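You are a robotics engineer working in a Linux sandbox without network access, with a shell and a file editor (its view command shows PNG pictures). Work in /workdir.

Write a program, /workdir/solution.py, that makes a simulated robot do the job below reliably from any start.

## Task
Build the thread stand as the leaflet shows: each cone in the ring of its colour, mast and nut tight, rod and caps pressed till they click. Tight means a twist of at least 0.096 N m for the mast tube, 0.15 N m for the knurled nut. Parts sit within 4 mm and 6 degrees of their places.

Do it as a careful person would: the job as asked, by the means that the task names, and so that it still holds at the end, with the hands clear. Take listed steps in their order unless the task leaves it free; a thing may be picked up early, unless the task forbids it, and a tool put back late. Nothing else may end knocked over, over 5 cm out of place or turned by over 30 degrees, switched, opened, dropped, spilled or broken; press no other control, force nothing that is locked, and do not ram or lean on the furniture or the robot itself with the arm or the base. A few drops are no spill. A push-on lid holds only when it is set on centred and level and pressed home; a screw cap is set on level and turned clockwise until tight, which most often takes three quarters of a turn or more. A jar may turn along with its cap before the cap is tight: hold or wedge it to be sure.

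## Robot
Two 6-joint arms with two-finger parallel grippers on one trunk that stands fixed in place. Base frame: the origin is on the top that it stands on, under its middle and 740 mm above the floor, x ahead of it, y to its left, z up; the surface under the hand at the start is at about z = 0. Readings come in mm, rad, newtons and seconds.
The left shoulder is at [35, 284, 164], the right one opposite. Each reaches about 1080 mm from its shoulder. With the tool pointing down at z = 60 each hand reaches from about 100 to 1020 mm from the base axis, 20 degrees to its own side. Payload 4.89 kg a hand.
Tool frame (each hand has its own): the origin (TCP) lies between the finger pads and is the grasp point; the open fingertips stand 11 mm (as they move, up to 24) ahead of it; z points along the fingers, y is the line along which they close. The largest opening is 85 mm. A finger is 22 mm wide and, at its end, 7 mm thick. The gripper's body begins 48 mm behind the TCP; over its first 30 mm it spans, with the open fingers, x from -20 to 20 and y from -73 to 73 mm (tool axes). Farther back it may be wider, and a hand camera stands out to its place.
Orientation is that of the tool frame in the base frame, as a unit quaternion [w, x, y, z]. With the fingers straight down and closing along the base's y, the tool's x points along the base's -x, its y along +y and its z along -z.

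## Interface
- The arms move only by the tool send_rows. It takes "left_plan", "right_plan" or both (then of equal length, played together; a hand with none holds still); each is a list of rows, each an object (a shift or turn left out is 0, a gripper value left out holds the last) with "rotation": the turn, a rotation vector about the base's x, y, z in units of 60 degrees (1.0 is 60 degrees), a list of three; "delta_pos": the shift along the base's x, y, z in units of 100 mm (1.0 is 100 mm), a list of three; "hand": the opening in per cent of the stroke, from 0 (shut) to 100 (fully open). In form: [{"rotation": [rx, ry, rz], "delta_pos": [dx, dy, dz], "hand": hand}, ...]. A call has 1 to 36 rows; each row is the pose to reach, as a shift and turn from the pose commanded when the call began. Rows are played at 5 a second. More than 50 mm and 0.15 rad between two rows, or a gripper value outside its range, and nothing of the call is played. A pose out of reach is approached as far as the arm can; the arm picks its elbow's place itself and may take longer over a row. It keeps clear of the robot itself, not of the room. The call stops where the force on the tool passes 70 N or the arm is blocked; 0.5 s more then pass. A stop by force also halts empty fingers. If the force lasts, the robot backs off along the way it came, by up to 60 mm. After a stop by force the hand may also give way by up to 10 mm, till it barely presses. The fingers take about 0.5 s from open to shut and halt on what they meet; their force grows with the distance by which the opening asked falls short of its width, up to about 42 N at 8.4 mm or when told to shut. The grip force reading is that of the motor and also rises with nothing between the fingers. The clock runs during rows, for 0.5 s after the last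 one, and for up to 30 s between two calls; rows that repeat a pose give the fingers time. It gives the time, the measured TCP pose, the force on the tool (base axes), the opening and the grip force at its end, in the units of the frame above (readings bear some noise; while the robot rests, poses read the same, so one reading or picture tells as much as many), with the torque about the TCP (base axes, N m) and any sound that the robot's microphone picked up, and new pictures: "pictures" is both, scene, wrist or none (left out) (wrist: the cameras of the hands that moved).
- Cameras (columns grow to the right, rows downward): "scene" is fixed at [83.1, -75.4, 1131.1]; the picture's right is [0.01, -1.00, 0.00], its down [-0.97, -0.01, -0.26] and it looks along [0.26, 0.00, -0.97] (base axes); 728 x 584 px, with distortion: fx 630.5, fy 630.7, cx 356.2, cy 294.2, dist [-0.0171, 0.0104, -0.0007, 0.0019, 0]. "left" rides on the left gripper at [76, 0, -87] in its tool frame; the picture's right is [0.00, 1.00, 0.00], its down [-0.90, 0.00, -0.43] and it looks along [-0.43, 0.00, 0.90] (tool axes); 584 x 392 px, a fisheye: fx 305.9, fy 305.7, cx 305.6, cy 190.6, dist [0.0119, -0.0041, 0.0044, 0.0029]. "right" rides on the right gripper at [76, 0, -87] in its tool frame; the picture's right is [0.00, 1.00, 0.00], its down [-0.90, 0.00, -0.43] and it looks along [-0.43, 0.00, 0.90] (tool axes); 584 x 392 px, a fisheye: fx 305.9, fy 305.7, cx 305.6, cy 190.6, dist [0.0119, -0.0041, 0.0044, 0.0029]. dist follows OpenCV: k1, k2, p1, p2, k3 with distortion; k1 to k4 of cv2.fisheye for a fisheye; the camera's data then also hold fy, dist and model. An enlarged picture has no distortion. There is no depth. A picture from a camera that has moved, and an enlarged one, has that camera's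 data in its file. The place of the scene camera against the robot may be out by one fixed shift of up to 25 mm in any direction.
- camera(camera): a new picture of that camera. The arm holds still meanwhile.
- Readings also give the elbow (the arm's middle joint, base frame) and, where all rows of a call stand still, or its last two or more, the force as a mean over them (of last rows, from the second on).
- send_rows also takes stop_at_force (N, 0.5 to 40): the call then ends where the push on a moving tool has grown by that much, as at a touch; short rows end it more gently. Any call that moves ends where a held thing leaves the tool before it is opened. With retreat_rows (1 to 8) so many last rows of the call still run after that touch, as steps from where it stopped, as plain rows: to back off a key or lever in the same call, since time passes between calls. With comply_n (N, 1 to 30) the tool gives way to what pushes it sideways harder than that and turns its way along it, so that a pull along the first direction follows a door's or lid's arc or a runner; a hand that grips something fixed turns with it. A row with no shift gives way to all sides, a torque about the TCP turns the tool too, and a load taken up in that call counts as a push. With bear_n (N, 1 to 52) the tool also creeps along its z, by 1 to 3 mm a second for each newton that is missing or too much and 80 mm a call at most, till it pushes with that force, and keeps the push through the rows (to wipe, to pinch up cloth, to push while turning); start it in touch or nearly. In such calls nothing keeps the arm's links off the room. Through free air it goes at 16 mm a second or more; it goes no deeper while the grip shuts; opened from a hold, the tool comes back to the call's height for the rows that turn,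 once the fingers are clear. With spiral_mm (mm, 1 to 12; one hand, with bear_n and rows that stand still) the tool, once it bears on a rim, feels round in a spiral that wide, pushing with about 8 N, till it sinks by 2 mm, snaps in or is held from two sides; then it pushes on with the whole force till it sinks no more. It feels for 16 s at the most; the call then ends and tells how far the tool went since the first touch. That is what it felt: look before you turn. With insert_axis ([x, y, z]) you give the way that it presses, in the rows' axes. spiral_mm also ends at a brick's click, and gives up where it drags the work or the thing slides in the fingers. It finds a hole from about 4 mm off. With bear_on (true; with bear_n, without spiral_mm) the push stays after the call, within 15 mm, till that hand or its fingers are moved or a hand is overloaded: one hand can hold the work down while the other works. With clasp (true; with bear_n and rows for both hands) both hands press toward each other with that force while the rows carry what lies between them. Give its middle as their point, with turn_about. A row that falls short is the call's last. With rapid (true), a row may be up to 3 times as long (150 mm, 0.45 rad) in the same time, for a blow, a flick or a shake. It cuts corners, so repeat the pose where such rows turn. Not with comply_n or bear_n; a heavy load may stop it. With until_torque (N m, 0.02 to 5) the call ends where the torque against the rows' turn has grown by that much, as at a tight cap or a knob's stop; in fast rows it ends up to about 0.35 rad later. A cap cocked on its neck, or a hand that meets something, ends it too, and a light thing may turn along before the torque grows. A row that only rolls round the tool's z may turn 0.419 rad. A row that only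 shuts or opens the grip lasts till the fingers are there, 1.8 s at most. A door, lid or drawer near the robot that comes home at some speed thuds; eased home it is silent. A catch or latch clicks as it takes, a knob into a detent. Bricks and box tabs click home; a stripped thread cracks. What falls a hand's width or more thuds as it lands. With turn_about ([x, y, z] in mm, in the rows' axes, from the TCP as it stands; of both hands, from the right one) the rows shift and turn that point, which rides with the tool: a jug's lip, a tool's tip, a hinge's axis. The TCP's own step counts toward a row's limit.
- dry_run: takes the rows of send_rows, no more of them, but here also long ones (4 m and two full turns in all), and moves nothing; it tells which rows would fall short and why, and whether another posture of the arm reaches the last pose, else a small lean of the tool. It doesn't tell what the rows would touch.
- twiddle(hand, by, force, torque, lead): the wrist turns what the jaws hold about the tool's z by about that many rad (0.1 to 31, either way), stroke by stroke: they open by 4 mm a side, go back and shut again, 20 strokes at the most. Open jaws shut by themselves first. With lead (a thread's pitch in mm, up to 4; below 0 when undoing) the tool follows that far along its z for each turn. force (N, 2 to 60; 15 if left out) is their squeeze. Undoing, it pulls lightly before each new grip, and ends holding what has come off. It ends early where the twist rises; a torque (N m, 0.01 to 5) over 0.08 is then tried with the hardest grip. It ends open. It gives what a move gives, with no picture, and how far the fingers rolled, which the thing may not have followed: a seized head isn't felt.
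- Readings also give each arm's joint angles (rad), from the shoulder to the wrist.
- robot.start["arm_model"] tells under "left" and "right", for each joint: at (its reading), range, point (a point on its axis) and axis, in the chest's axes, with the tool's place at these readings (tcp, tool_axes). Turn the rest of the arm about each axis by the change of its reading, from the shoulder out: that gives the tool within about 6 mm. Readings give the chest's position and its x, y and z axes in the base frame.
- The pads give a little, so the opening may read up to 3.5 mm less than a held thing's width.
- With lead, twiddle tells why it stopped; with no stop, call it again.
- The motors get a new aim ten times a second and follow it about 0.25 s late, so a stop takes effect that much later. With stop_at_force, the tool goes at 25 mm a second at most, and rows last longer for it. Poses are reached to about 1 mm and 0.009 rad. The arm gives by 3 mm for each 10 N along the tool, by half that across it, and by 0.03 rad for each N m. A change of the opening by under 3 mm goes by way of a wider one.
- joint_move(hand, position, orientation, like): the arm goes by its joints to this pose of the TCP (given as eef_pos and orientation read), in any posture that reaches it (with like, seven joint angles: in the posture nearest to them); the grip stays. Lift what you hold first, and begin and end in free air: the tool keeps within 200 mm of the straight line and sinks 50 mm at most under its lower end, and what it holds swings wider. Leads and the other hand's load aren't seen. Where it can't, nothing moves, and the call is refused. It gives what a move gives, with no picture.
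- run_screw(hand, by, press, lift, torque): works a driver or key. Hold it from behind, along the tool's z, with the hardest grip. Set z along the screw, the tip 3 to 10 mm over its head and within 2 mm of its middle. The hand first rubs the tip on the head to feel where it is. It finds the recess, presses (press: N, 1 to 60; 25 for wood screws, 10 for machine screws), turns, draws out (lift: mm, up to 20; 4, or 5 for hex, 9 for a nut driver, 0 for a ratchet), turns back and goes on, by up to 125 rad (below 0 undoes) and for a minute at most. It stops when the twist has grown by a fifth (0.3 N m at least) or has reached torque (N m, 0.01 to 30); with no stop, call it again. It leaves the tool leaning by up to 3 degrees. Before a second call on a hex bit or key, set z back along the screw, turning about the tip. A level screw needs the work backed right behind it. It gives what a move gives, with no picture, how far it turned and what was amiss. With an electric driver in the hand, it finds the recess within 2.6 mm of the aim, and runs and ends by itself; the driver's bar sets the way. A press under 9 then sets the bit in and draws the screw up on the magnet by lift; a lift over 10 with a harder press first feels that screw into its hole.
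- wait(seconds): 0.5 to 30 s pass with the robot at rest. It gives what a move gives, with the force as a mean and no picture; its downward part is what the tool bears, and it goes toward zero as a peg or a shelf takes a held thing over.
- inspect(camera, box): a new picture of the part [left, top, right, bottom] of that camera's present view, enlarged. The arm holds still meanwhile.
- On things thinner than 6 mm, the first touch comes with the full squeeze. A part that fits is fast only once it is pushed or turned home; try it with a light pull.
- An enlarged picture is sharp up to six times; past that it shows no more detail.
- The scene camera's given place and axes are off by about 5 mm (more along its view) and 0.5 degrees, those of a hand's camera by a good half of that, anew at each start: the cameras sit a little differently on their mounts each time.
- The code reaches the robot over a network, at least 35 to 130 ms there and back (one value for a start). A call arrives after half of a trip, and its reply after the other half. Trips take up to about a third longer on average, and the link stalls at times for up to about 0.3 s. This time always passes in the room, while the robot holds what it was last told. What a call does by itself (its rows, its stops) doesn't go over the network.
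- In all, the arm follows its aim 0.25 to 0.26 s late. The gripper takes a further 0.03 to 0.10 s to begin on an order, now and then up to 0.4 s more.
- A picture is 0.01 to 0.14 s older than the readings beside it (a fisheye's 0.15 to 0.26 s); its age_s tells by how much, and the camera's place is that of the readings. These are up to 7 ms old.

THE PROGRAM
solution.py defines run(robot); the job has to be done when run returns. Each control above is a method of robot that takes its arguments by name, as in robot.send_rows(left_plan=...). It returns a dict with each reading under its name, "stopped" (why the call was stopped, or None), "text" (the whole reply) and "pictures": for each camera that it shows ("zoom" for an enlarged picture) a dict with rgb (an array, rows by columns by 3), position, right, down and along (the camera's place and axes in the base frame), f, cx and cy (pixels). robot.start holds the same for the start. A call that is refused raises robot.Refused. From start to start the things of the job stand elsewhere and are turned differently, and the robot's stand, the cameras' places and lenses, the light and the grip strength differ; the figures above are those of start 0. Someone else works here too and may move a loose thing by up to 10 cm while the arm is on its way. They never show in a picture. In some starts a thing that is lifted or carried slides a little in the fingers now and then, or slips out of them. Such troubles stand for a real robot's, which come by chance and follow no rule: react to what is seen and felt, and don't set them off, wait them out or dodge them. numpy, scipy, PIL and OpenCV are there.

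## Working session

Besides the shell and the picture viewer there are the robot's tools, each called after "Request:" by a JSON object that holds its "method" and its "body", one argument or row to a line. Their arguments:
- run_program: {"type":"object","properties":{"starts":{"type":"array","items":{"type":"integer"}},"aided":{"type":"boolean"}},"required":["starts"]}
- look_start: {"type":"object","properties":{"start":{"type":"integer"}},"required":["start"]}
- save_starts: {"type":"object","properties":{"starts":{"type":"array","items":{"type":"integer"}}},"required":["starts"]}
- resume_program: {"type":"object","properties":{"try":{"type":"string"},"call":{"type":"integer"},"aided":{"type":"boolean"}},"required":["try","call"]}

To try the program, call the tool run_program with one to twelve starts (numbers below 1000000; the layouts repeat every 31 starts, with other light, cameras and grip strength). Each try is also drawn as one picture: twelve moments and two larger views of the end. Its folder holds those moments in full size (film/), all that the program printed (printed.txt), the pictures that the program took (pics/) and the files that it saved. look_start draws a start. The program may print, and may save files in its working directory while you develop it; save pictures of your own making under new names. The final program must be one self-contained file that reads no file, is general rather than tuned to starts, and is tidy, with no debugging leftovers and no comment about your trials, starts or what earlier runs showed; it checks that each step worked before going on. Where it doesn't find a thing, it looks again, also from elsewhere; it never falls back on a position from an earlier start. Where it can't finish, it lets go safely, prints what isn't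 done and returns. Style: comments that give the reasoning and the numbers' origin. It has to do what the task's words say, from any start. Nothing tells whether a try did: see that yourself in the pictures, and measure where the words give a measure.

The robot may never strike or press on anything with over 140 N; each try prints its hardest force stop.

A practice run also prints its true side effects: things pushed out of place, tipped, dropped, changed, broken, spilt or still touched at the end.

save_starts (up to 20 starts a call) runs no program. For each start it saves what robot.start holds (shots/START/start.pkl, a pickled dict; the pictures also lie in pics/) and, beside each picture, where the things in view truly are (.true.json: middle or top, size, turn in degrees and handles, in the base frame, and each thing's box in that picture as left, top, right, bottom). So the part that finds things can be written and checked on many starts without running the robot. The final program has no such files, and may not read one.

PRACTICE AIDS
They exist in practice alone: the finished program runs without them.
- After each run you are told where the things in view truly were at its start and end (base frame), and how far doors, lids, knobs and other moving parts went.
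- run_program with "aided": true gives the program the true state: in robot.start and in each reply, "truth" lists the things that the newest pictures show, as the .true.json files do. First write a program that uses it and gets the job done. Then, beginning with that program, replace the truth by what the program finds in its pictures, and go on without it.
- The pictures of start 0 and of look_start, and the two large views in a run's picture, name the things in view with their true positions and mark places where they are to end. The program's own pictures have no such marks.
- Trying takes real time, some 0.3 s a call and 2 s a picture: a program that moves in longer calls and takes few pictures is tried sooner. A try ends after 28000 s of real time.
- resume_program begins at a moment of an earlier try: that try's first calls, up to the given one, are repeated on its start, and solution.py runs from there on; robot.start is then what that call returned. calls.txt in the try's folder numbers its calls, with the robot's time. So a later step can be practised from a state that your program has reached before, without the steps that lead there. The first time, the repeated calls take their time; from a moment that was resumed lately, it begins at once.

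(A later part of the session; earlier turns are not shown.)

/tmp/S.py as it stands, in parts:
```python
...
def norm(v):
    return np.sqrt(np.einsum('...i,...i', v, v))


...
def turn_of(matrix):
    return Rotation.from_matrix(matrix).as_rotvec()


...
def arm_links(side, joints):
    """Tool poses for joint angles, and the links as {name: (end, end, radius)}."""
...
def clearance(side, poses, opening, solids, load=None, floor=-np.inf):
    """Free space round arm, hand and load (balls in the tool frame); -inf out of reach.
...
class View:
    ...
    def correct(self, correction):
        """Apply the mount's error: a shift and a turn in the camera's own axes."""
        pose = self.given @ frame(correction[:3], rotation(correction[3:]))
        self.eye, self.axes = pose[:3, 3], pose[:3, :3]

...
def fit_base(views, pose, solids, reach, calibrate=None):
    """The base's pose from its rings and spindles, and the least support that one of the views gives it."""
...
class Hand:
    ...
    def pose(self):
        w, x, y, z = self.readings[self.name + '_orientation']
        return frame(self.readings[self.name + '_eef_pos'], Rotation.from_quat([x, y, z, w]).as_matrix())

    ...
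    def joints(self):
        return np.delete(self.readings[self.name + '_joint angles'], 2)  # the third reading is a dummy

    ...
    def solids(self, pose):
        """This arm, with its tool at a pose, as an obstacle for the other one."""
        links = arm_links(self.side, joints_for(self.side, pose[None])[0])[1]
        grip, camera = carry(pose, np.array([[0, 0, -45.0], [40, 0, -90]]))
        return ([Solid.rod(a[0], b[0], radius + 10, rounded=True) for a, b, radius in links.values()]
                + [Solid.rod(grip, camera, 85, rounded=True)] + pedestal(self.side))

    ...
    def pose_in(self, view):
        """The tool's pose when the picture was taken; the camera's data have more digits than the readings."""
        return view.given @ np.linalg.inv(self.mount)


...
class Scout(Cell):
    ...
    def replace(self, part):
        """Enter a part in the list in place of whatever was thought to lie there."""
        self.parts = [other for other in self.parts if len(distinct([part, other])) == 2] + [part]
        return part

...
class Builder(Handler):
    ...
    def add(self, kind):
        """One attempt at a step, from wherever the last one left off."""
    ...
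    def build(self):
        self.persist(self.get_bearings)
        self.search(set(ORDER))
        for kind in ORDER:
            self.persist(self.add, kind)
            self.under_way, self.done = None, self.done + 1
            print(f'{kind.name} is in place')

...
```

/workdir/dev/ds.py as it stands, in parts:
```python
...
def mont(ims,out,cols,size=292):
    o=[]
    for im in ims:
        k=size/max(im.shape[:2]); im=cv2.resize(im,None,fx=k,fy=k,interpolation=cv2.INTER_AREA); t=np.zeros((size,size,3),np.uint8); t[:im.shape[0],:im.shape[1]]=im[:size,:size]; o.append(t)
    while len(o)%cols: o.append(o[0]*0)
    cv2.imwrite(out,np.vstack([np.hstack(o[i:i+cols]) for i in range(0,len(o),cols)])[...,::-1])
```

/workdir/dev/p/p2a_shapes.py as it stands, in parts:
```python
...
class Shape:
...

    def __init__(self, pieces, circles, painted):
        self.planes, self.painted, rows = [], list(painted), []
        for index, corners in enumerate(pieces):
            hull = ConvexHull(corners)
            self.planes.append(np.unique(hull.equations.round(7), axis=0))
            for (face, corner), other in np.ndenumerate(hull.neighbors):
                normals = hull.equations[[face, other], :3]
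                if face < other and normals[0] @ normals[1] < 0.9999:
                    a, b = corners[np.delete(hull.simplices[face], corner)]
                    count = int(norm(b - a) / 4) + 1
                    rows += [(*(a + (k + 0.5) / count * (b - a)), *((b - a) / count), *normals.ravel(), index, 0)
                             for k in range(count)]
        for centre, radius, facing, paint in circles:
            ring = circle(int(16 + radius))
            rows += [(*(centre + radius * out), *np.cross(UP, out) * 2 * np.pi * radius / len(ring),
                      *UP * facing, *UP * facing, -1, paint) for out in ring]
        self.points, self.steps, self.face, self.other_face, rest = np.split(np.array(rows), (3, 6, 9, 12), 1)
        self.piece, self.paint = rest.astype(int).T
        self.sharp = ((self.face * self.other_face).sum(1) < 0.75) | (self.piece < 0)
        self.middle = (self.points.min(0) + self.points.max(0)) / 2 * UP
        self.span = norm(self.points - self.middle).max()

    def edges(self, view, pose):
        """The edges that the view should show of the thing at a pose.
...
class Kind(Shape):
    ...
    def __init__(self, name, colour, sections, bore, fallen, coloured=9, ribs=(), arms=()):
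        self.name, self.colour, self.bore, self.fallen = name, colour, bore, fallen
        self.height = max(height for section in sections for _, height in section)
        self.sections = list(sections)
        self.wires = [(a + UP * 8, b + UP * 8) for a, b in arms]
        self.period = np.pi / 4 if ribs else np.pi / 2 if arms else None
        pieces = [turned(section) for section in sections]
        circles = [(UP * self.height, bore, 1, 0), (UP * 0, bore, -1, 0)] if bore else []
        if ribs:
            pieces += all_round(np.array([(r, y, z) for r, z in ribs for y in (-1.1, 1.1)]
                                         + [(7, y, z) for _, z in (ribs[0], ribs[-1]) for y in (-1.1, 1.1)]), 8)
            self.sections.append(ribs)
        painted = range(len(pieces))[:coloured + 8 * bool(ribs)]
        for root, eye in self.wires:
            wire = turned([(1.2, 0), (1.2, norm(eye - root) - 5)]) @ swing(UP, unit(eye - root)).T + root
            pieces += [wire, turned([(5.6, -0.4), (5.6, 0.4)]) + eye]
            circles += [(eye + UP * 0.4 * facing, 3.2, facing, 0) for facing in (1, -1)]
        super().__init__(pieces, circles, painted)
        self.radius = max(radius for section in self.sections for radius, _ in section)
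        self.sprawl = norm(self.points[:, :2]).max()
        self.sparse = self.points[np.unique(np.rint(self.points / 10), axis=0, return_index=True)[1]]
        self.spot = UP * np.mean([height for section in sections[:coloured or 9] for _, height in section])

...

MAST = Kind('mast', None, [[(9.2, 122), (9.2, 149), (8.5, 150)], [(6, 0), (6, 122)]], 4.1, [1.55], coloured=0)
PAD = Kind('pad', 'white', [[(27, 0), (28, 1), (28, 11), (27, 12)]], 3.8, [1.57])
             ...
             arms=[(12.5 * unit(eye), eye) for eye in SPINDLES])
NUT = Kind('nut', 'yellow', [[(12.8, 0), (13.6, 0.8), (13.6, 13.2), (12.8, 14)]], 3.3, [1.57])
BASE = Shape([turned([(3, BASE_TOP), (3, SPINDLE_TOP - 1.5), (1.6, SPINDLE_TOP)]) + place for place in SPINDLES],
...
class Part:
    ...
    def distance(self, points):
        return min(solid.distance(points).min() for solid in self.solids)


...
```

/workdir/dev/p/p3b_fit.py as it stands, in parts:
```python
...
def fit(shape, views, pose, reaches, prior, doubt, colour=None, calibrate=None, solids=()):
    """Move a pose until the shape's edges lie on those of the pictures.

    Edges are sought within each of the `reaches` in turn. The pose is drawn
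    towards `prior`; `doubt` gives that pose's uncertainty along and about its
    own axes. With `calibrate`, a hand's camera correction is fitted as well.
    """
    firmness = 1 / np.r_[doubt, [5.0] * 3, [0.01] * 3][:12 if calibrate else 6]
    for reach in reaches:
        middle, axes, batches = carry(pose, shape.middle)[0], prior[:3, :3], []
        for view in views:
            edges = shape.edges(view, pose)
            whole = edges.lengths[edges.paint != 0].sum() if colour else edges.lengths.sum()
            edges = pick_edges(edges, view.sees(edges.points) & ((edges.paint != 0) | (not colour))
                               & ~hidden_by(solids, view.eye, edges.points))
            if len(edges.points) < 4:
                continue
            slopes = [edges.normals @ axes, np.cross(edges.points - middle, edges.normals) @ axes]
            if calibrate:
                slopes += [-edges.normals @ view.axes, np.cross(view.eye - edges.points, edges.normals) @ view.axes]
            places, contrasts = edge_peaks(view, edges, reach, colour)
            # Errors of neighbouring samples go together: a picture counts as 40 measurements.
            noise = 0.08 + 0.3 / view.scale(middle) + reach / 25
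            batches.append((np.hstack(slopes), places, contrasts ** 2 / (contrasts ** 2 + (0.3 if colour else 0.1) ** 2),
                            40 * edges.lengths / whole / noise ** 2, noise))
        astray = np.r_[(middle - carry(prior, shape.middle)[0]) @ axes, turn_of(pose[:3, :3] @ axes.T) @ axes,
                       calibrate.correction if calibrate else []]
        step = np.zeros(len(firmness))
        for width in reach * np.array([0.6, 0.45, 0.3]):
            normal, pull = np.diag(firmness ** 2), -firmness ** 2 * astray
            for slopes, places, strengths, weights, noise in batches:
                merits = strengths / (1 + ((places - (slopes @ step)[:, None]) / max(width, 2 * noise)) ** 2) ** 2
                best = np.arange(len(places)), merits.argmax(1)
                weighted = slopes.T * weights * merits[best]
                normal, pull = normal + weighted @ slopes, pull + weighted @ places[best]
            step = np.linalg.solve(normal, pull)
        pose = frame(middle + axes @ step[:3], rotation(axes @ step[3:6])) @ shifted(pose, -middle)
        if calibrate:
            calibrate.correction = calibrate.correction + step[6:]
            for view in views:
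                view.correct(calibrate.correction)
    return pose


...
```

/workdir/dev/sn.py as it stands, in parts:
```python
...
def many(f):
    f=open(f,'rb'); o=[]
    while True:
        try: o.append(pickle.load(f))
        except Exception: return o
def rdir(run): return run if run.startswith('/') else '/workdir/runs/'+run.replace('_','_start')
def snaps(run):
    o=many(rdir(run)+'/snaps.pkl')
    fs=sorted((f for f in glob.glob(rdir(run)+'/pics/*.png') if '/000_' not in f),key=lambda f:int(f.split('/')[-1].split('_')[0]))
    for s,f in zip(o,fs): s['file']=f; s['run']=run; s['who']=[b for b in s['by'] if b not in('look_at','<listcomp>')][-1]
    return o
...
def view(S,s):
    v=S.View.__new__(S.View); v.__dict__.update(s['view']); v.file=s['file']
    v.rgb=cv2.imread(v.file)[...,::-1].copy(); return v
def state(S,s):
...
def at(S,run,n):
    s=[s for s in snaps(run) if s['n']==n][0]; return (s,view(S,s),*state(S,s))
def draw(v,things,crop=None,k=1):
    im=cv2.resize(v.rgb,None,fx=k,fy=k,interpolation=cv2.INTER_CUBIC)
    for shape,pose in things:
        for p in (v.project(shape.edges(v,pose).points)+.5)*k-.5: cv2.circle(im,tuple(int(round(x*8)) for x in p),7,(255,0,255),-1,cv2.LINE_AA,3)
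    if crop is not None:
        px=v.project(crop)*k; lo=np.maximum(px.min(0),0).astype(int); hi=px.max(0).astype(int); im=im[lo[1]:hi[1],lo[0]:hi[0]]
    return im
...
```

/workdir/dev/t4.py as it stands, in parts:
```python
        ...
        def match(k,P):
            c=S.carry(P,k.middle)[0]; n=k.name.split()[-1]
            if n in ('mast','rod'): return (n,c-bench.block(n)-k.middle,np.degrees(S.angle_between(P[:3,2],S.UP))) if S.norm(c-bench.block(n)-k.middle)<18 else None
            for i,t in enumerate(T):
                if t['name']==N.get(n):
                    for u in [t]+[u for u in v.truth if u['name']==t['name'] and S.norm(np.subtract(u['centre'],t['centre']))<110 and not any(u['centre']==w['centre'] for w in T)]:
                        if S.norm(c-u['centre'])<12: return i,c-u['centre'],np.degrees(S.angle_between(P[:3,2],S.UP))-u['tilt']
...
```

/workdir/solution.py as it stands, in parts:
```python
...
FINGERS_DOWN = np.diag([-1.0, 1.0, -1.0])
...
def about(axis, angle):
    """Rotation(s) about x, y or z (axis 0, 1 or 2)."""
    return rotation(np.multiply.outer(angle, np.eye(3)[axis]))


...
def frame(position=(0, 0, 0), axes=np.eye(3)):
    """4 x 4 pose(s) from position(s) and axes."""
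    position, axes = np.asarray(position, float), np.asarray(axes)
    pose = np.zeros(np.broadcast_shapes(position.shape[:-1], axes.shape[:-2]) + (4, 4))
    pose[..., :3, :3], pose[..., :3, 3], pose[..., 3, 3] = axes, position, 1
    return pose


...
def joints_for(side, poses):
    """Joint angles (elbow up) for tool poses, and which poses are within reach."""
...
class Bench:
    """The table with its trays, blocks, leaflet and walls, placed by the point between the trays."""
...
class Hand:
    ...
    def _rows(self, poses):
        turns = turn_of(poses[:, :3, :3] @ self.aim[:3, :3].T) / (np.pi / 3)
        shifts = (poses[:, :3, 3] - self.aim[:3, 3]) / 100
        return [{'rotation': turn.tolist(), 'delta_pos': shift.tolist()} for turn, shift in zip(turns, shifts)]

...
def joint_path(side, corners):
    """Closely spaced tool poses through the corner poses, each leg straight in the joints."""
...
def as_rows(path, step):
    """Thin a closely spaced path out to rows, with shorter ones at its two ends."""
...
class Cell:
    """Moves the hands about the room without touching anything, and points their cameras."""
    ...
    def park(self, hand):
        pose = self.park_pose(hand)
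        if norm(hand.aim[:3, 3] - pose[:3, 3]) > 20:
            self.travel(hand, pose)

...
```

```bash
cd /workdir && f() { sed -E "s/'fingers rolled': //; s/, /,/g" | cut -c1-${1:-150}; }; echo == 32; awk '/sticks 4 mm/{p=1} p' runs/019_start32/out.txt | head -24 | f; echo == 34; awk '/plan_grasp rod/{p=1} p' runs/019_start34/out.txt | head -14 | f; echo == 44;  awk '/plan_grasp rod/{p=1} p' runs/019_start44/out.txt | grep -vE "fit_base|plan_grasp" | head -56 | f 130
```

```text
== 32
setback: the mast sticks 4 mm short of its seat
[130 233s] line F7 touch short[-1.0,0.4,-159.4] F[0.6,0.2,-2.2] foot z26.6 w17.0 
[134 237s] fit_base 1v s0.93 d[2.4,0.2,-0.2] 
[134 237s] inspect_seat mast[404,-147,101] t2 m0.94 m0.94 d[1.5,-1.4,9.8] yaw5.7 
[136 242s] line F8 free short[0.2,0.7,-0.0] F[-0.2,0.4,0.6] 
[137 243s] close_on mast w17.3 off[0.2,0.6,0.2] F[-0.2,0.7,-0.2] 
[138 244s] line F5 touch short[0.2,0.5,10.8] F[0.0,-0.3,1.1] foot z26.4 w17.3 
[139 245s] line F8 touch short[0.3,0.4,10.8] F[-0.1,-0.1,0.8] foot z26.4 w17.3 
[140 246s] line F12 touch short[0.4,0.4,10.8] F[-0.3,0.0,1.2] foot z26.4 w17.3 
setback: the mast sticks 5 mm short of its seat
setback: the mast slipped out of the fingers
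[144 253s] fit_base 1v s0.93 d[-0.2,0.2,0.1] 
[144 253s] inspect_seat None m0.26 
setback: the mast is not on its pin
[146 256s] take_in holder[404,-283,19] t0 m0.91; holder[223,-160,19] t0 m0.91; cap[215,-231,9] t0 m0.90; guide[447,-388,14] t0 m0.89; red cone[391,2,6
[146 256s] search missing [] (cpu 5)
[146 256s] plan_grasp None 
[146 256s] plan_grasp red cone right c6 lean0 open66 direct=False 
[148 265s] take_in red cone[391,4,60] t0 m0.92 
[148 265s] plan_grasp red cone right c8 lean0 open66 direct=False 
[150 270s] pin_down red cone[391,3,59] t0 m0.89 d[0.1,-0.3,-0.6] 
[150 270s] plan_grasp red cone right c1 lean0 open66 direct=False 
[152 274s] line F8 free short[0.5,0.4,0.4] F[0.3,0.8,0.2] 
[153 276s] close_on red cone w46.8 off[0.5,0.4,0.8] F[0.1,-0.8,0.2] 
== 34
[481 1016s] plan_grasp rod right c4 lean1 open26 direct=True 
[483 1019s] take_in rod[512,-54,8] t87 m0.55 
[483 1019s] plan_grasp None 
setback: the right hand cannot get at the rod
[483 1019s] plan_grasp rod left c104 lean10 open16 direct=True 
[486 1032s] take_in  
setback: the rod is no longer where it was
[488 1037s] take_in guide[151,38,12] t0 m0.89; rod[261,273,11] t82 m0.67 
[488 1037s] search missing [] 
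[488 1037s] plan_grasp rod left c62 lean33 open26 direct=True 
[490 1044s] take_in  
setback: the rod is no longer where it was
[492 1049s] take_in guide[150,39,12] t0 m0.82; nut[421,396,15] t3 m0.70; rod[258,275,9] t87 m0.63 
[494 1056s] take_in rod[429,565,9] t83 m0.65 
== 44
[515 966s] take_in guide[448,-187,15] t0 m0.79; rod[444,-404,8] t85 m0.60 
[517 971s] pin_down rod[443,-404,9] t89 m0.71 d[-0.4,0.2,0.7] 
setback: the right hand cannot get at the rod
setback: no hand can get at the rod
[519 976s] take_in guide[448,-188,14] t0 m0.88; rod[466,-293,69] t2 m0.71 
[519 976s] search missing [] 
[521 980s] take_in guide[447,-187,15] t1 m0.77; rod[512,-369,9] t86 m0.59 
setback: the rod has moved between two pictures
[525 989s] take_in rod[467,-293,69] t2 m0.83 
[527 992s] pin_down rod[468,-294,69] t0 m0.89 d[0.6,-0.9,-0.1] 
[529 997s] line F8 free short[0.3,0.8,-0.4] F[-0.1,0.4,0.7] 
[530 998s] close_on rod w5.5 off[-0.0,0.9,-0.6] F[0.0,-0.7,0.1] 
[533 1003s] measure_hold m0.90 foot[1.1,0.7,124.3] d[-0.1,0.5,1.2] axis[-0.4,0.4] 
[535 1003s] measure_pin place 4 d[-0.2,-0.3,0.1] 
[538 1007s] line F4 free short[0.5,0.4,-0.7] F[-0.4,0.4,-0.1] foot z154.4 w5.5 
[538 1007s] peck rod True foot-top[0.8,0.1,-11.7] 
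[539 1009s] HEARD snap
[539 1009s] line F5 touch short[-0.0,0.7,4.2] F[1.4,0.9,-1.7] foot z140.2 w5.5 
[540 1010s] press True foot z140.2 F[0.6,1.6,-3.0] 
[544 1014s] inspect_seat rod[402,46,202] t1 m0.87 m0.87 d[-0.4,0.5,0.1] yaw0.3 
rod is in place
[546 1017s] take_in guide[447,-187,14] t0 m0.75 
[548 1020s] pin_down guide[447,-187,17] t1 m0.77 d[-0.1,0.2,2.9] 
[550 1029s] line F8 free short[-0.3,0.3,0.7] F[0.1,-0.1,0.3] 
[551 1030s] close_on guide w25.9 off[-0.4,0.3,1.0] F[-1.1,0.1,1.1] 
[554 1035s] measure_hold m0.90 foot[0.0,0.8,28.5] d[0.3,1.1,0.3] axis[-0.8,1.2] 
[556 1035s] measure_pin place 4 d[-0.1,0.5,0.0] 
[559 1039s] line F4 free short[0.4,-1.0,-1.4] F[-0.2,0.2,0.3] foot z250.4 w25.9 
[559 1039s] peck guide True foot-top[0.4,-1.1,-12.4] 
[560 1041s] line F5 touch short[0.2,-0.9,6.6] F[-0.7,0.7,0.0] foot z237.4 w25.9 
[564 1045s] inspect_seat guide[403,45,245] t0 m0.78 m0.78 d[0.7,-0.2,0.1] yaw0.8 
guide is in place
[567 1052s] take_in nut[507,435,23] t4 m0.91 
[569 1054s] pin_down nut[506,434,18] t6 m0.81 d[-0.7,-0.3,-5.0] 
[571 1061s] line F8 free short[-0.2,-1.0,-0.9] F[0.2,0.4,0.0] 
[572 1062s] close_on nut w26.0 off[-0.2,-0.9,-0.9] F[0.3,-0.6,-1.2] 
[575 1069s] measure_hold m0.95 foot[-1.0,-0.1,26.3] d[-0.6,-0.9,0.6] axis[-0.0,0.1] 
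[577 1069s] measure_pin place 4 d[0.1,0.7,-0.0] 
[580 1072s] line F4 touch short[0.1,-0.2,4.9] F[0.1,-0.4,1.1] foot z260.8 w26.0 
[580 1072s] peck nut True foot-top[-0.0,-0.5,-2.1] 
[581 1073s] line F5 touch short[-0.3,-0.9,7.7] F[0.4,0.3,0.7] foot z260.6 w26.0 
[582 1122s] twiddle {12.566,'strokes': 6} z 285.6 M [0.02,0.0,-0.03]
[583 1173s] twiddle {12.566,'strokes': 6} z 283.9 M [0.02,0.02,-0.02]
[584 1220s] twiddle {12.566,'strokes': 6} z 282.4 M [-0.01,-0.05,0.01]
[585 1232s] STOPPED twiddle the twist at the wrist rose to the torque asked for
[585 1232s] twiddle {0.035,'strokes': 2} z 282.7 M [-0.03,-0.01,0.01]
[585 1232s] screw True 
[589 1237s] inspect_seat nut[401,46,264] t1 m0.93 m0.93 d[-0.5,1.3,4.4] yaw-1.1 
[591 1241s] line F8 free short[0.1,0.0,-0.2] F[-0.4,0.5,0.1] 
[592 1243s] close_on nut w26.4 off[-0.1,0.0,0.2] F[0.1,0.5,1.3] 
[593 1244s] line F5 touch short[0.2,-0.1,4.3] F[0.2,0.3,1.0] foot z257.0 w26.4 
[594 1255s] STOPPED twiddle the twist at the wrist rose to the torque asked for
[594 1255s] twiddle {0.035,'strokes': 2} z 284.0 M [0.01,0.01,0.0]
[594 1255s] screw True 
[598 1260s] inspect_seat nut[401,46,263] t2 m0.90 m0.90 d[0.1,0.7,3.3] yaw1.3 
setback: the nut is not home
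```

```bash
cd /workdir && python3 - <<'EOF'
p='dev/p/p3b_fit.py'; s=open(p).read()
s=s.replace("""    own axes. With `calibrate`, a hand's camera correction is fitted as well.
    \"\"\"
    firmness = 1 / np.r_[doubt, [5.0] * 3, [0.01] * 3][:12 if calibrate else 6]
""","""    own axes. The girth is left a little free, or 0.1 mm of error in it would pass for
    some mm of distance. With `calibrate`, a hand's camera correction is fitted as well.
    \"\"\"
    firmness = 1 / np.r_[doubt, shape.girth_doubt, [5.0] * 3, [0.01] * 3][:13 if calibrate else 7]
""").replace("""            slopes = [edges.normals @ axes, np.cross(edges.points - middle, edges.normals) @ axes]
""","""            swelling = ((edges.points - middle) @ pose[:3, :2] * (edges.normals @ pose[:3, :2])).sum(1)
            slopes = [edges.normals @ axes, np.cross(edges.points - middle, edges.normals) @ axes, swelling[:, None]]
""").replace("""turn_of(pose[:3, :3] @ axes.T) @ axes,
                       calibrate""","""turn_of(pose[:3, :3] @ axes.T) @ axes,
                       0, calibrate""").replace("calibrate.correction + step[6:]","calibrate.correction + step[7:]")
open(p,'w').write(s)
p='dev/p/p2a_shapes.py'; s=open(p).read()
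s=s.replace("""    def __init__(self, pieces, circles, painted):
""","""    girth_doubt = 1e-4

    def __init__(self, pieces, circles, painted):
""").replace("""        self.sparse = self.points[np""","""        self.girth_doubt = 0.3 / self.sprawl
        self.sparse = self.points[np""").replace("[(9.2, 122), (9.2, 149), (8.5, 150)]","[(9.5, 122), (9.5, 148), (9.15, 150)]").replace("[[(12.8, 0), (13.6, 0.8), (13.6, 13.2), (12.8, 14)]]","[[(13.1, 0), (13.9, 0.8), (13.9, 13.2), (13.1, 14)]]")
open(p,'w').write(s)
EOF
f() { sed -E "s/'fingers rolled': //; s/, /,/g" | cut -c1-${1:-150}; }; grep -h -E "HEARD|STOPPED s" runs/019_*/out.txt | cut -d' ' -f3- | sort | uniq -c | f;  echo == 42; grep -B7 -m2 "shut at 0" runs/019_start42/out.txt | f 140; grep -B3 -A3 "STOPPED s" runs/019_start42/out.txt | f; echo == 37; grep -B6 -m1 "shut at 0" runs/019_start37/out.txt | f 170; echo == 44; grep -B4 -A9 -m1 "holder slipped" runs/019_start44/out.txt | grep -v plan_gr | f 130; echo == 33; grep "4v" runs/019_start33/out.txt | f; grep -B24 -m1 "do not come" runs/019_start33/out.txt | grep -v -E "plan_gr|fit_base" | f 120
```

```text
      1 HEARD pop
     12 HEARD snap
      1 STOPPED send_rows stopped in row 1 (right hand): the force on the tool passed its limit at 70 N (the readings are from after the stop); the co
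      1 STOPPED send_rows stopped in row 3 (right hand): the held thing left the tool; the commanded pose is now the measured one
== 42
[469 972s] plan_grasp cap right c15 lean15 open38 direct=True 
[471 976s] take_in cap[210,-350,10] t0 m0.98 
[471 976s] plan_grasp cap right c11 lean15 open38 direct=True 
[473 980s] pin_down cap[210,-350,11] t0 m0.96 d[-0.3,0.2,0.3] 
[473 980s] plan_grasp cap right c9 lean15 open38 direct=True 
[475 987s] line F8 free short[2.4,1.6,6.8] F[-0.2,0.2,-0.8] 
[476 988s] STOPPED send_rows stopped in row 1 (right hand): the force on the tool passed its limit at 70 N (the readings are from after the 
setback: the fingers shut at 0 mm,not on the cap
[478 991s] plan_grasp cap right c14 lean15 open38 direct=True 
[480 993s] take_in cap[207,-349,10] t0 m0.98 
[480 993s] plan_grasp cap right c11 lean15 open38 direct=True 
[482 996s] pin_down cap[206,-349,11] t0 m0.96 d[-0.2,0.3,0.3] 
[482 996s] plan_grasp cap right c13 lean15 open38 direct=True 
[484 1003s] line F8 free short[1.7,2.0,9.2] F[0.6,0.6,-0.2] 
setback: the fingers shut at 0 mm,not on the cap
[473 980s] pin_down cap[210,-350,11] t0 m0.96 d[-0.3,0.2,0.3] 
[473 980s] plan_grasp cap right c9 lean15 open38 direct=True 
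[475 987s] line F8 free short[2.4,1.6,6.8] F[-0.2,0.2,-0.8] 
[476 988s] STOPPED send_rows stopped in row 1 (right hand): the force on the tool passed its limit at 70 N (the readings are from after the stop); the
setback: the fingers shut at 0 mm,not on the cap
[478 991s] plan_grasp cap right c14 lean15 open38 direct=True 
[480 993s] take_in cap[207,-349,10] t0 m0.98 
== 37
[114 326s] plan_grasp pad left c25 lean27 open75 direct=True 
[116 331s] take_in pad[185,334,6] t1 m0.88 
[116 331s] plan_grasp pad left c26 lean31 open75 direct=True 
[118 336s] pin_down pad[186,334,6] t1 m0.88 d[0.4,0.3,-0.1] 
[118 336s] plan_grasp pad left c23 lean31 open75 direct=True 
[120 345s] line F8 free short[0.0,0.4,-0.3] F[-1.2,0.6,0.2] 
setback: the fingers shut at 0 mm,not on the pad
== 44
[219 488s] line F8 free short[0.1,0.3,0.8] F[-0.3,-0.6,0.1] 
[220 489s] close_on holder w36.6 off[-0.0,0.3,0.8] F[-0.4,-0.1,-0.3] 
[222 491s] STOPPED send_rows stopped in row 3 (right hand): the held thing left the tool; the commanded pose is now the measured o
setback: the holder slipped out of the fingers
[226 497s] take_in cap[167,-25,9] t1 m0.88; cap[183,-92,9] t0 m0.88; guide[449,-188,14] t1 m0.87; holder[281,-236,27] t0 m0.86; ca
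[226 497s] search missing [] (cpu 5)
[228 505s] take_in holder[280,-235,28] t0 m0.91 
[230 510s] pin_down holder[280,-235,27] t0 m0.92 d[0.0,-0.0,-0.2] 
[232 516s] line F8 free short[-1.3,0.1,0.7] F[0.6,0.2,-0.8] 
setback: the fingers shut at 0 mm,not on the holder
== 33
[21 43s] fit_base 4v s0.92 d[1.5,-4.6,0.2] at [401.4,148.5,0.0] corr [-3.4,3.3,0.6,0.0,0.2,-0.0] 
[32 63s] fit_base 4v s0.71 d[4.4,3.2,-3.1] at [401.6,147.7,-0.1] corr [4.9,1.0,5.6,-0.1,-0.4,0.7] 
[54 108s] fit_base 4v s0.68 d[4.1,2.0,-0.7] at [401.4,147.8,2.3] corr [2.3,0.8,3.3,-0.4,0.1,-0.0] 
[76 154s] fit_base 4v s0.92 d[4.7,0.6,-2.8] at [401.4,147.7,0.2] corr [1.0,1.2,5.1,-0.1,0.4,-0.2] 
[234 551s] measure_pin place 2 d[0.1,0.1,0.0] 
[237 556s] line F4 free short[0.7,0.4,0.5] F[0.7,-0.8,-0.2] foot z131.8 w36.7 
[237 556s] peck holder True foot-top[0.9,0.5,-10.5] 
[238 560s] line F5 free short[0.4,0.2,-0.1] F[0.0,-0.6,0.1] foot z61.1 w36.7 
[243 564s] inspect_seat holder[362,93,46] t0 m0.91 m0.91 d[0.0,0.6,-1.2] yaw-14.9 
holder is in place
[246 573s] take_in holder[395,-178,27] t1 m0.98 
[248 577s] pin_down holder[395,-178,29] t0 m0.96 d[0.1,0.0,1.7] 
[250 583s] line F8 free short[-1.0,3.3,0.6] F[0.6,0.2,-0.6] 
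[251 584s] close_on holder w36.6 off[-1.0,3.2,0.9] F[0.0,0.2,0.2] 
[255 590s] measure_hold m0.67 foot[-11.7,-3.7,28.4] d[-11.0,-0.3,-10.4] axis[32.3,0.1] (cpu 13)
[259 605s] measure_hold m0.61 foot[-0.6,-3.6,24.0] d[11.2,0.0,-4.4] axis[37.9,1.6] (cpu 14)
[263 621s] measure_hold m0.62 foot[-0.6,-3.5,23.6] d[0.0,0.1,-0.4] axis[33.0,1.0] (cpu 12)
[267 636s] measure_hold m0.68 foot[-1.5,-2.9,16.5] d[-0.9,0.6,-7.1] axis[45.6,-0.6] (cpu 15)
setback: the holder and its pin do not come into line
```

```bash
cd /workdir && cat > /tmp/a.py <<'EOF'
import sys,re; sys.path.insert(0,'/workdir/dev')
from sn import *
S=build(); ims=[]
def show(run,ns,h):
    for n,name,k,r in many(rdir(run)+'/calls.pkl'):
        if n in ns: print(run,n,len(k.get(h+'_plan',[])),r[h+'_eef_pos'],r[h+'_joint angles'],r[h+'_grip_width'],[l for l in r['text'].splitlines() if not re.match(r'(left_|right_|chest|time|truth)',l)])
show('019_42',(474,475,476,484),'right'); show('019_33',(247,249,250),'right')
import collections; C=collections.Counter()
for run in ('019_32','019_33','019_34','019_37','019_42','019_44'):
    for n,name,k,r in many(rdir(run)+'/calls.pkl'):
        for q in r:
            if not re.match(r'(left_|right_|chest|time|text)',q): C[q]+=1
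print(C)
s,v,b,h=at(S,'019_33',255); h2=at(S,'019_33',256)[3]; ims.append(draw(v,[(S.HOLDER,h.pose_in(v)@h2.hold)]))
ss=[s for s in snaps('019_37') if s['n']>120]; print([(s['n'],s['who']) for s in ss[:8]]); ims.append(view(S,ss[0]).rgb)
for n in (26,28,30,32):
    s,v,b,h=at(S,'019_33',n); ims.append(draw(v,[(S.BASE,b.stand.pose)]))
mont(ims,'v/a.png',6,290)
EOF
export OMP_NUM_THREADS=1 OPENBLAS_NUM_THREADS=1; rm v/a.png; python3 /tmp/a.py | cut -c1-520
```

```text
019_42 474 3 [232.7, -325.1, 145.0] [0.035, -0.646, 0.0, 2.492, 1.66, 1.759, -0.791] 38.1 ["right joints allow a turn about the tool's z of: [3.84, -2.269]"]
019_42 475 24 [214.6, -345.5, 39.8] [-0.066, -0.555, 0.0, 2.77, 2.049, 1.777, -0.892] 38.1 ["right hand out of reach, approached as far as the arm can: row 24 (row 24: the arm would meet the robot's body; short by 7.0 mm and 0.0 rad)", "right joints allow a turn about the tool's z of: [0.524, -2.094]"]
019_42 476 1 [215.1, -345.0, 42.5] [-0.065, -0.562, 0.0, 2.763, 2.035, 1.775, -0.89] 0.2 ["right joints allow a turn about the tool's z of: [0.524, -2.094]", 'stops so far: 1, the hardest at 70 N', 'stopped in row 1 (right hand): the force on the tool passed its limit at 70 N (the readings are from after the stop); the commanded pose is now the measured one']
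019_42 484 24 [210.5, -344.2, 42.3] [-0.068, -0.588, 0.0, 2.77, 2.016, 1.77, -0.894] 38.0 ["right hand out of reach, approached as far as the arm can: row 23 (row 23: the arm would meet the robot's body; short by 4.0 mm and 0.0 rad)", "right joints allow a turn about the tool's z of: [0.349, -2.094]", 'stops so far: 1, the hardest at 70 N']
019_33 247 6 [396.1, -175.6, 139.5] [0.295, -0.093, 0.0, 2.213, 2.112, 1.56, 0.152] 58.9 ["right joints allow a turn about the tool's z of: [2.793, -3.142]"]
019_33 249 3 [394.9, -175.4, 139.4] [0.298, -0.098, 0.0, 2.22, 2.121, 1.564, 0.155] 59.3 ["right joints allow a turn about the tool's z of: [2.793, -3.142]"]
019_33 250 19 [394.1, -175.0, 48.2] [0.3, 0.086, 0.0, 2.346, 2.429, 1.564, 0.157] 58.9 ["right joints allow a turn about the tool's z of: [2.793, -3.142]"]
Counter({'stopped': 2496, "right joints allow a turn about the tool's z of": 883, "left joints allow a turn about the tool's z of": 821, 'head pan, tilt': 155, 'taken': 65, 'stops so far': 51, '7.12 times; it has an f, cx and cy of its own': 41, 'stopped in row 3 (right hand)': 28, 'fingers rolled': 22, 'strokes': 22, 'stopped in row 2 (right hand)': 18, 'right hand out of reach, approached as far as the arm can': 15, 'heard': 13, '2.25 times; it has an f, cx and cy of its own': 12, 'stopped in row 28 (left hand)':
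[(125, 'look_again'), (127, 'search'), (129, 'search'), (131, 'search'), (133, 'search'), (135, 'search'), (137, 'search'), (139, 'search')]
```

View /workdir/v/a.png

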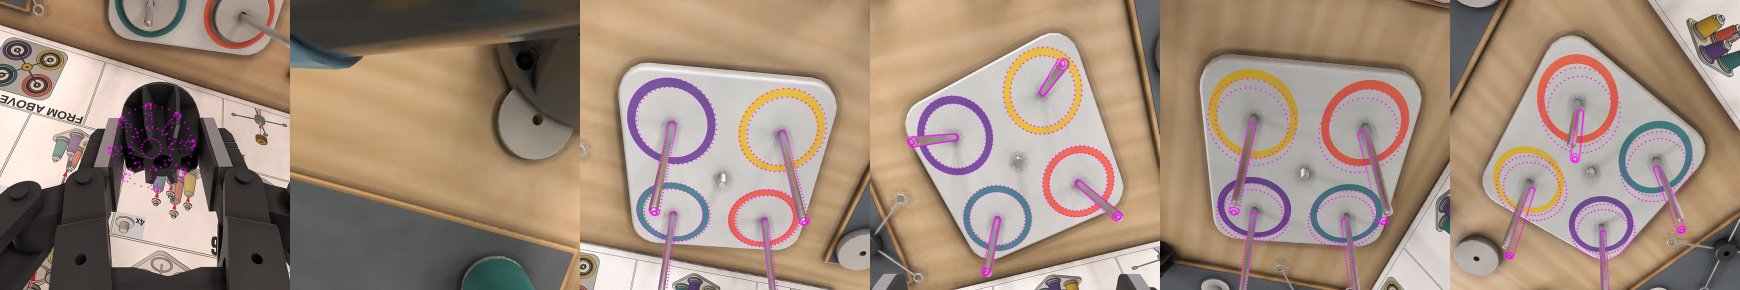

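```bash
cd /workdir && cat > /tmp/a.py <<'EOF'
import sys,re; sys.path.insert(0,'/workdir/dev')
from sn import *
S=build(); E=[]
for run in ('019_32','019_33','019_34','019_37','019_42','019_44'):
    seen=set()
    for n,name,k,r in many(rdir(run)+'/calls.pkl'):
        for q in r:
            if 'out of reach' in q:
                j=r[q.split()[0]+'_joint angles']
                if round(j[3],1) not in seen: print(run,n,np.delete(j,2),r[q][-75:])
                seen.add(round(j[3],1))
    for s in snaps(run):
        e=s['readings'][s['hand']+'_eef_pos']-s['hands'][s['hand']]['aim'][:3,3]; E.append(S.norm(e))
        if S.norm(e)>2.2: print('   ',run,s['n'],s['who'],e)
print(np.percentile(E,(50,90,99)))
# start 33: free-running book-keeping round call 246
aim=None
for n,name,k,r in many(rdir('019_33')+'/calls.pkl'):
    if 'right_plan' in k and 228<n<256:
        p=np.array(r['right_eef_pos']); aim=p if aim is None else aim+100*np.array(k['right_plan'][-1]['delta_pos']); print(n,len(k['right_plan']),(p-aim).round(1).tolist(),end='; ')
print()
V=[at(S,'019_33',n) for n in (26,28,30,32)]; b,h=V[0][2:]; V=[x[1] for x in V]
for reaches in ((14,),(22,),(22,6)):
    h.correction=np.zeros(6); [v.correct(h.correction) for v in V]; p=b.stand.pose
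    for r in reaches: p,s=S.fit_base(V,p,[],r,calibrate=h)
    print(reaches,round(s,2),p[:3,3],h.correction*[1,1,1,57,57,57])
EOF
export OMP_NUM_THREADS=1 OPENBLAS_NUM_THREADS=1; python3 /tmp/a.py | cut -c1-620
```

```text
019_32 54 [ 1.54 -0.14  1.35  1.03  1.66 -0.47] ow 14: the arm would meet the robot's body; short by 22.0 mm and 0.035 rad)
    019_32 164 look_again [-0.77 -1.16  1.74]
    019_32 166 take [ 0.77 -1.35  2.32]
    019_32 171 measure_hold [-0.26 -1.4   2.02]
    019_33 46 find_stand [-0.21 -0.18  2.84]
    019_33 78 search [2.48 0.59 0.6 ]
    019_33 140 look_again [0.29 2.17 1.33]
    019_33 148 measure_hold [-0.46  1.6   1.78]
    019_33 149 line_up [-0.46  1.6   1.78]
    019_33 150 measure_pin [-0.46  1.6   1.78]
    019_33 183 look_again [ 2.04 -1.41 -1.53]
    019_33 248 take [ 0.09  2.33 -0.1 ]
    019_33 305 lower [-1.7   1.64 -0.5 ]
    019_33 311 search [-2.6   0.41  0.63]
    019_33 314 search [0.35 1.65 1.92]
019_34 393 [ 1.2   0.45  1.44  1.8   1.75 -1.14] 1 (row 11: the arm would meet the other arm; short by 5.0 mm and 0.017 rad)
    019_34 139 take [-2.06  0.28  1.91]
    019_34 145 measure_hold [-1.73  0.35  1.88]
    019_34 146 line_up [-1.73  0.35  1.88]
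    019_34 147 measure_pin [-1.73  0.35  1.88]
    019_34 246 look_again [-0.32  2.44  0.02]
    019_34 488 search [-1.36 -1.74  0.26]
019_37 166 [ 1.58 -0.29  1.62  1.19  1.67  1.08] (row 9: the arm would meet the robot's body; short by 34.0 mm and 0.07 rad)
019_37 168 [ 1.39 -0.44  1.77  1.52  1.52  0.46] ow 10: the arm would meet the robot's body; short by 19.0 mm and 0.035 rad)
019_37 227 [ 1.04  0.23  1.27  1.57  1.42 -2.12] 5 (row 5: the arm would meet the other arm; short by 38.0 mm and 0.052 rad)
019_37 305 [ 1.57 -0.3   1.68  1.33  1.61 -0.75] row 3: the arm would meet the robot's body; short by 20.0 mm and 0.052 rad)
    019_37 295 look_again [ 2.07 -1.44 -1.11]
019_42 16 [1.27 0.13 1.77 2.04 2.04 2.08]  1 (row 1: the arm would meet the other arm; short by 6.0 mm and 0.052 rad)
019_42 49 [ 1.6  -0.15  1.04  0.64  1.75 -0.62] row 21: the arm would meet the robot's body; short by 5.0 mm and 0.017 rad)
019_42 68 [ 1.19 -0.05  1.69  2.02  1.43 -0.35] 4 (row 14: the arm would meet the other arm; short by 5.0 mm and 0.035 rad)
019_42 475 [-0.07 -0.56  2.77  2.05  1.78 -0.89]  (row 24: the arm would meet the robot's body; short by 7.0 mm and 0.0 rad)
    019_42 181 look_again [-1.45 -1.29 -1.18]
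    019_42 183 take [-0.14 -1.24 -2.08]
019_44 281 [-0.33 -0.62  2.77  2.16  1.57 -1.32]  (row 19: the arm would meet the robot's body; short by 7.0 mm and 0.0 rad)
019_44 446 [1.08 0.12 1.85 1.96 1.57 0.04] w 4 (row 4: the arm would meet the other arm; short by 16.0 mm and 0.0 rad)
    019_44 38 search [ 2.29 -0.24 -0.97]
    019_44 88 take [ 0.46  1.85 -1.28]
    019_44 129 look_again [-1.64  1.18 -0.9 ]
    019_44 142 look_again [ 0.71 -1.55  1.43]
    019_44 163 look_again [-1.02  0.51 -1.88]
    019_44 317 search [ 0.7 -2.2 -0. ]
    019_44 368 measure_hold [-1.86 -1.    1.07]
    019_44 369 line_up [-1.86 -1.    1.07]
    019_44 406 measure_hold [1.35 1.07 1.41]
    019_44 407 line_up [1.35 1.07 1.41]
[0.96 1.74 2.58]
245 11 [0.0, 0.0, 0.0]; 247 6 [-0.9, 2.1, -0.2]; 249 3 [-1.3, 2.6, -0.1]; 250 19 [-2.1, 3.1, 0.4]; 251 1 [-2.1, 3.0, 0.7]; 252 3 [-2.4, 1.7, 0.9]; 253 16 [-4.2, 2.3, 1.0]; 
(14,) 0.69 [401.62 147.66  -0.36] [ 7.22  1.    5.81 -0.08 -0.97  1.21]
(22,) 0.69 [401.62 147.66  -0.36] [ 7.22  1.    5.81 -0.08 -0.97  1.21]
(22, 6) 0.69 [401.62 147.66  -0.36] [ 7.23  1.    5.81 -0.08 -0.97  1.21]
```

```bash
cd /workdir && cat > /tmp/a.py <<'EOF'
import sys,re; sys.path.insert(0,'/workdir/dev')
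from sn import *
S=build()
good=at(S,'019_33',78)[2]
for s in snaps('019_33'):
    if s['who']=='use' and s['hand']=='left':
        v=view(S,s); b,h=state(S,s); v.correct(good.left.correction); p,m=S.fit_base([v],good.stand.pose,[],14)
        d=np.linalg.inv(h.pose)@h.pose_in(v)
        print(s['n'],round(m,2),(p[:3,3]-good.stand.pose[:3,3]).round(1),round(57*S.turn_of(p[:3,:3]@good.stand.pose[:3,:3].T)[2],1),'moved',d[:3,3].round(1),(57*S.turn_of(d[:3,:3])).round(1),'aimerr',(57*S.turn_of(h.pose[:3,:3].T@h.aim[:3,:3])).round(1))
for run in ('019_32','019_33','019_34','019_37','019_42','019_44'):
    D=[];prev=None
    b,h=state(S,snaps(run)[0])
    for s in snaps(run):
        h=getattr(b,s['hand']); h.readings.update(s['readings']); d=np.linalg.inv(h.pose)@s['view']['given']@np.linalg.inv(h.mount); D.append([S.norm(d[:3,3]),57*S.norm(S.turn_of(d[:3,:3]))])
    seqs=[];cur={'left':None,'right':None}
    for n,name,k,r in many(rdir(run)+'/calls.pkl'):
        for hn in cur:
            if k.get('hand')==hn or (hn+'_plan' in k and (r['stopped'] or 'out of reach' in r['text'])): cur[hn]=None
            elif hn+'_plan' in k:
                p=np.array(r[hn+'_eef_pos'])
                if cur[hn] is None: cur[hn]=[p,[]]; seqs.append(cur[hn][1])
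                else: cur[hn][0]=cur[hn][0]+100*np.array(k[hn+'_plan'][-1]['delta_pos'])
                cur[hn][1].append(p-cur[hn][0])
    print(run,'moved 50/90/100%',np.percentile(D,(50,90,100),axis=0).T.ravel(),'rms diff at lag 1,2,4,8:',np.round([np.sqrt(np.mean(np.concatenate([(np.array(q)[l:]-np.array(q)[:-l]).ravel() for q in seqs if len(q)>l])**2)) for l in (1,2,4,8)],2))
for run,n in (('019_32',54),('019_37',166),('019_37',168),('019_37',305),('019_42',49),('019_34',393),('019_37',227),('019_42',16),('019_42',68),('019_44',446)):
    _,name,k,r=[c for c in many(rdir(run)+'/calls.pkl') if c[0]==n][0]; hn='left' if 'left_plan' in k else 'right'
    b,_=state(S,[s for s in snaps(run) if s['n']>n][0]); h=getattr(b,hn); h.readings.update(r); L=S.arm_links(h.side,h.joints[None])[1]
    print(run,n,hn,len(k[hn+'_plan']),[r[q].split('(')[0] for q in r if 'out of r' in q],h.pose[:3,3].round(),'cuff',L['forearm'][1][0].round(),'clear other',S.clearance(h.side,h.pose[None],85,h.other.solids(h.other.pose)).round())
EOF
export OMP_NUM_THREADS=1 OPENBLAS_NUM_THREADS=1; python3 /tmp/a.py | cut -c1-220
```

```text
26 0.96 [ 0.   0.  -0.3] -0.0 moved [ 0.1 -0.2  0.4] [ 0.1 -0.  -0. ] aimerr [ 0. -0. -0.]
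28 0.95 [-0.2 -1.3 -0.3] -0.0 moved [0.  0.4 0.2] [ 0.3 -0.1 -0.1] aimerr [ 0.1 -0.2  0. ]
30 0.96 [ 0.   0.3 -0.1] 0.0 moved [ 0.5 -0.1  0. ] [-0.   0.  -0.1] aimerr [ 0.1 -0.1 -0.1]
32 0.97 [0.3 0.4 0.2] 0.0 moved [ 0.7 -0.3 -0.4] [-0.1 -0.1 -0. ] aimerr [ 0.   0.1 -0.1]
48 0.96 [ 0.   0.3 -0.3] 0.0 moved [0.1 0.1 0. ] [-0.  0. -0.] aimerr [0. 0. 0.]
50 0.95 [-0.2  0.1 -0.2] -0.0 moved [ 0.3 -0.3  0.2] [-0.1 -0.  -0. ] aimerr [ 0.  -0.1  0. ]
52 0.96 [0.1 0.1 0.2] 0.0 moved [-0.1 -0.1 -0.2] [-0.1 -0.2  0. ] aimerr [ 0.  -0.1  0.1]
54 0.97 [-2.   0.4  0.8] -0.0 moved [ 0.1 -0.4 -0.3] [-0.  -0.1 -0. ] aimerr [-0.1 -0.   0.1]
70 0.95 [ 0.1  0.  -0.3] -0.0 moved [-0.1 -0.1  0.3] [-0.1 -0.   0. ] aimerr [-0.1 -0.2 -0. ]
72 0.96 [ 0.1  0.1 -0.1] -0.0 moved [ 0.1 -0.  -0.1] [ 0.1 -0.   0. ] aimerr [0.1 0.1 0.2]
74 0.94 [-0.1 -0.1  0.4] 0.0 moved [ 0.  -0.2 -0.3] [ 0. -0. -0.] aimerr [-0.1  0.  -0.2]
76 0.96 [0.1 0.1 0.1] 0.0 moved [ 0.3 -0.5 -0.1] [-0.  -0.1 -0.1] aimerr [ 0.1  0.2 -0.3]
019_32 moved 50/90/100% [0.58 1.59 2.73 0.13 0.22 0.3 ] rms diff at lag 1,2,4,8: [0.87 0.9  0.91 0.95]
019_33 moved 50/90/100% [0.51 1.34 1.99 0.1  0.16 0.32] rms diff at lag 1,2,4,8: [1.12 1.21 1.29 1.33]
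019_34 moved 50/90/100% [0.55 1.1  1.42 0.14 0.2  0.28] rms diff at lag 1,2,4,8: [0.88 0.98 1.01 1.03]
019_37 moved 50/90/100% [0.52 2.   3.12 0.1  0.18 0.27] rms diff at lag 1,2,4,8: [0.9  0.95 0.94 0.99]
019_42 moved 50/90/100% [0.61 1.63 2.27 0.09 0.15 0.23] rms diff at lag 1,2,4,8: [0.87 0.95 0.98 0.95]
019_44 moved 50/90/100% [0.54 1.59 1.99 0.09 0.14 0.19] rms diff at lag 1,2,4,8: [1.08 1.18 1.22 1.32]
019_32 54 left 25 ['row 14 '] [-41.  57. 467.] cuff [ 63. 114. 723.] clear other [40.]
019_37 166 left 28 ['row 9 '] [-53.  96. 409.] cuff [ 51. 159. 663.] clear other [40.]
019_37 168 left 17 ['row 10 '] [-20.  55. 423.] cuff [ 90. 221. 642.] clear other [40.]
019_37 305 left 25 ['row 3 '] [-66.  73. 400.] cuff [ 52. 163. 646.] clear other [40.]
019_42 49 right 25 ['row 21 '] [ -38. -143.  576.] cuff [  46. -180.  832.] clear other [40.]
019_34 393 left 13 ['row 11 '] [ 209. -205.  181.] cuff [ 257. -100.  425.] clear other [33.]
019_37 227 right 26 ['row 5 '] [221. 188. 371.] cuff [303.   5. 603.] clear other [30.]
019_42 16 right 14 ['row 1 '] [200. 117. 260.] cuff [178. -12. 460.] clear other [25.]
019_42 68 right 17 ['row 14 '] [111. 154. 372.] cuff [193. -74. 559.] clear other [39.]
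019_44 446 left 13 ['row 4 '] [182. -95. 195.] cuff [247.  54. 437.] clear other [29.]
```

```bash
cd /workdir
grep -rh -i -E "dry|fall short|would" runs/00[3-9]*/printed.txt runs/00[3-9]*/out.txt runs/01[0-8]*/out.txt 2>/dev/null | cut -c1-330 | awk '!s[substr($0,1,25)]++' | head -6; grep -n "dry_run" dev/*.py | cut -c1-220 | head -4; grep -B3 -A2 "HEARD pop" runs/019_*/out.txt | cut -c1-150
python3 - <<'EOF'
import cv2,glob
fs=sorted(glob.glob('/workdir/runs/019_start32/film/*')); print([f.split('/')[-1] for f in fs][-4:])
im=cv2.imread('/workdir/runs/019_start32/film.png'); print(im.shape); h=im.shape[0]
cv2.imwrite('/workdir/v/a.png',cv2.resize(im[int(h*.55):],None,fx=.7,fy=.7,interpolation=cv2.INTER_AREA))
EOF
```

```text
runs/019_start44/out.txt-[430 831s] peck cap True foot-top[0.2, -0.3, -10.7] 
runs/019_start44/out.txt-[431 832s] line F5 touch short[0.2, -0.4, 6.1] F[-0.3, 0.1, 0.1] foot z129.9 w17.9 
runs/019_start44/out.txt-[432 834s] HEARD snap
runs/019_start44/out.txt:[433 834s] HEARD pop
runs/019_start44/out.txt-[433 834s] press True foot z130.8 F[0.2, -1.6, 0.0] 
runs/019_start44/out.txt-[437 838s] fit_base 1v s0.99 d[-0.0, -0.3, -0.1] 
['08_242s.png', '09_286s.png', '10_354s.png', '11_421s.png']
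(1000, 1280, 3)
```

View /workdir/v/a.png

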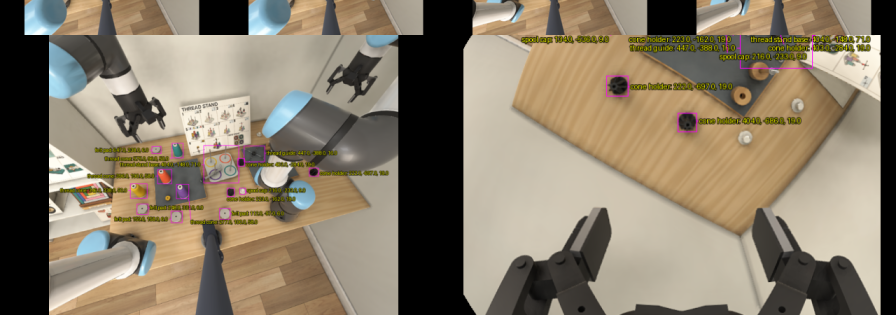

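```bash
cd /workdir
cat dev/p/p[0-6]*.py > solution.py; cat >> solution.py <<'EOF'
def run(robot):
    import sys,pickle; sys.stdout=open('out.txt','w',buffering=1)
    c=Cell(robot); h=c.left; c.bench=Bench((367,-70))
    def dry(h,poses):
        try: r=robot.dry_run(**{h.name+'_plan':h._rows(poses)}); return r
        except robot.Refused as e: return {'text':'REFUSED '+str(e)}
    for j in ([0,.2,1.6,1.8,1.57,0],[1.7,-.14,1.35,1.03,1.66,-.47],[0,-.6,2.8,2.1,1.57,2.9]):
        g=arm_links(1,np.array([j]))[0][0]; P=as_rows(joint_path(1,[h.aim,g]),48)
        for Q in (P[-36:],P[::-4][::-1]):
            r=dry(h,Q); print(len(Q),{k:v for k,v in r.items() if not k.startswith(('left_','right_'))})
    r=robot.wait(seconds=.5); print(list(r))
    # sample the robot's own idea of free space: right arm parked
    c.park(c.right); rng=np.random.default_rng(0); out=[]
    while len(out)<500:
        near=len(out)%2
        a=rng.uniform(-2,2); p=np.r_[(60,420)+rng.uniform(70,260)*np.array([np.cos(a),np.sin(a)]),rng.uniform(20,100)] if near else rng.uniform((0,-400,20),(300,250,500))
        R=about(2,rng.uniform(-3.14,3.14))@about(1,rng.choice([0,0,.26,.52,.78]))@FINGERS_DOWN; g=frame(p,R); j,ok=joints_for(1,g[None])
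        if not ok[0]: continue
        path=joint_path(1,[h.aim,g]); Q=path[np.linspace(0,len(path)-1,7).astype(int)[1:]]
        if norm(turn_of(g[:3,:3]@h.aim[:3,:3].T))>2.8: continue
        out.append((g,j[0],dry(h,Q)['text']))
    pickle.dump((out,c.right.pose),open('dry.pkl','wb'))
EOF
```

```text
(no output)
```

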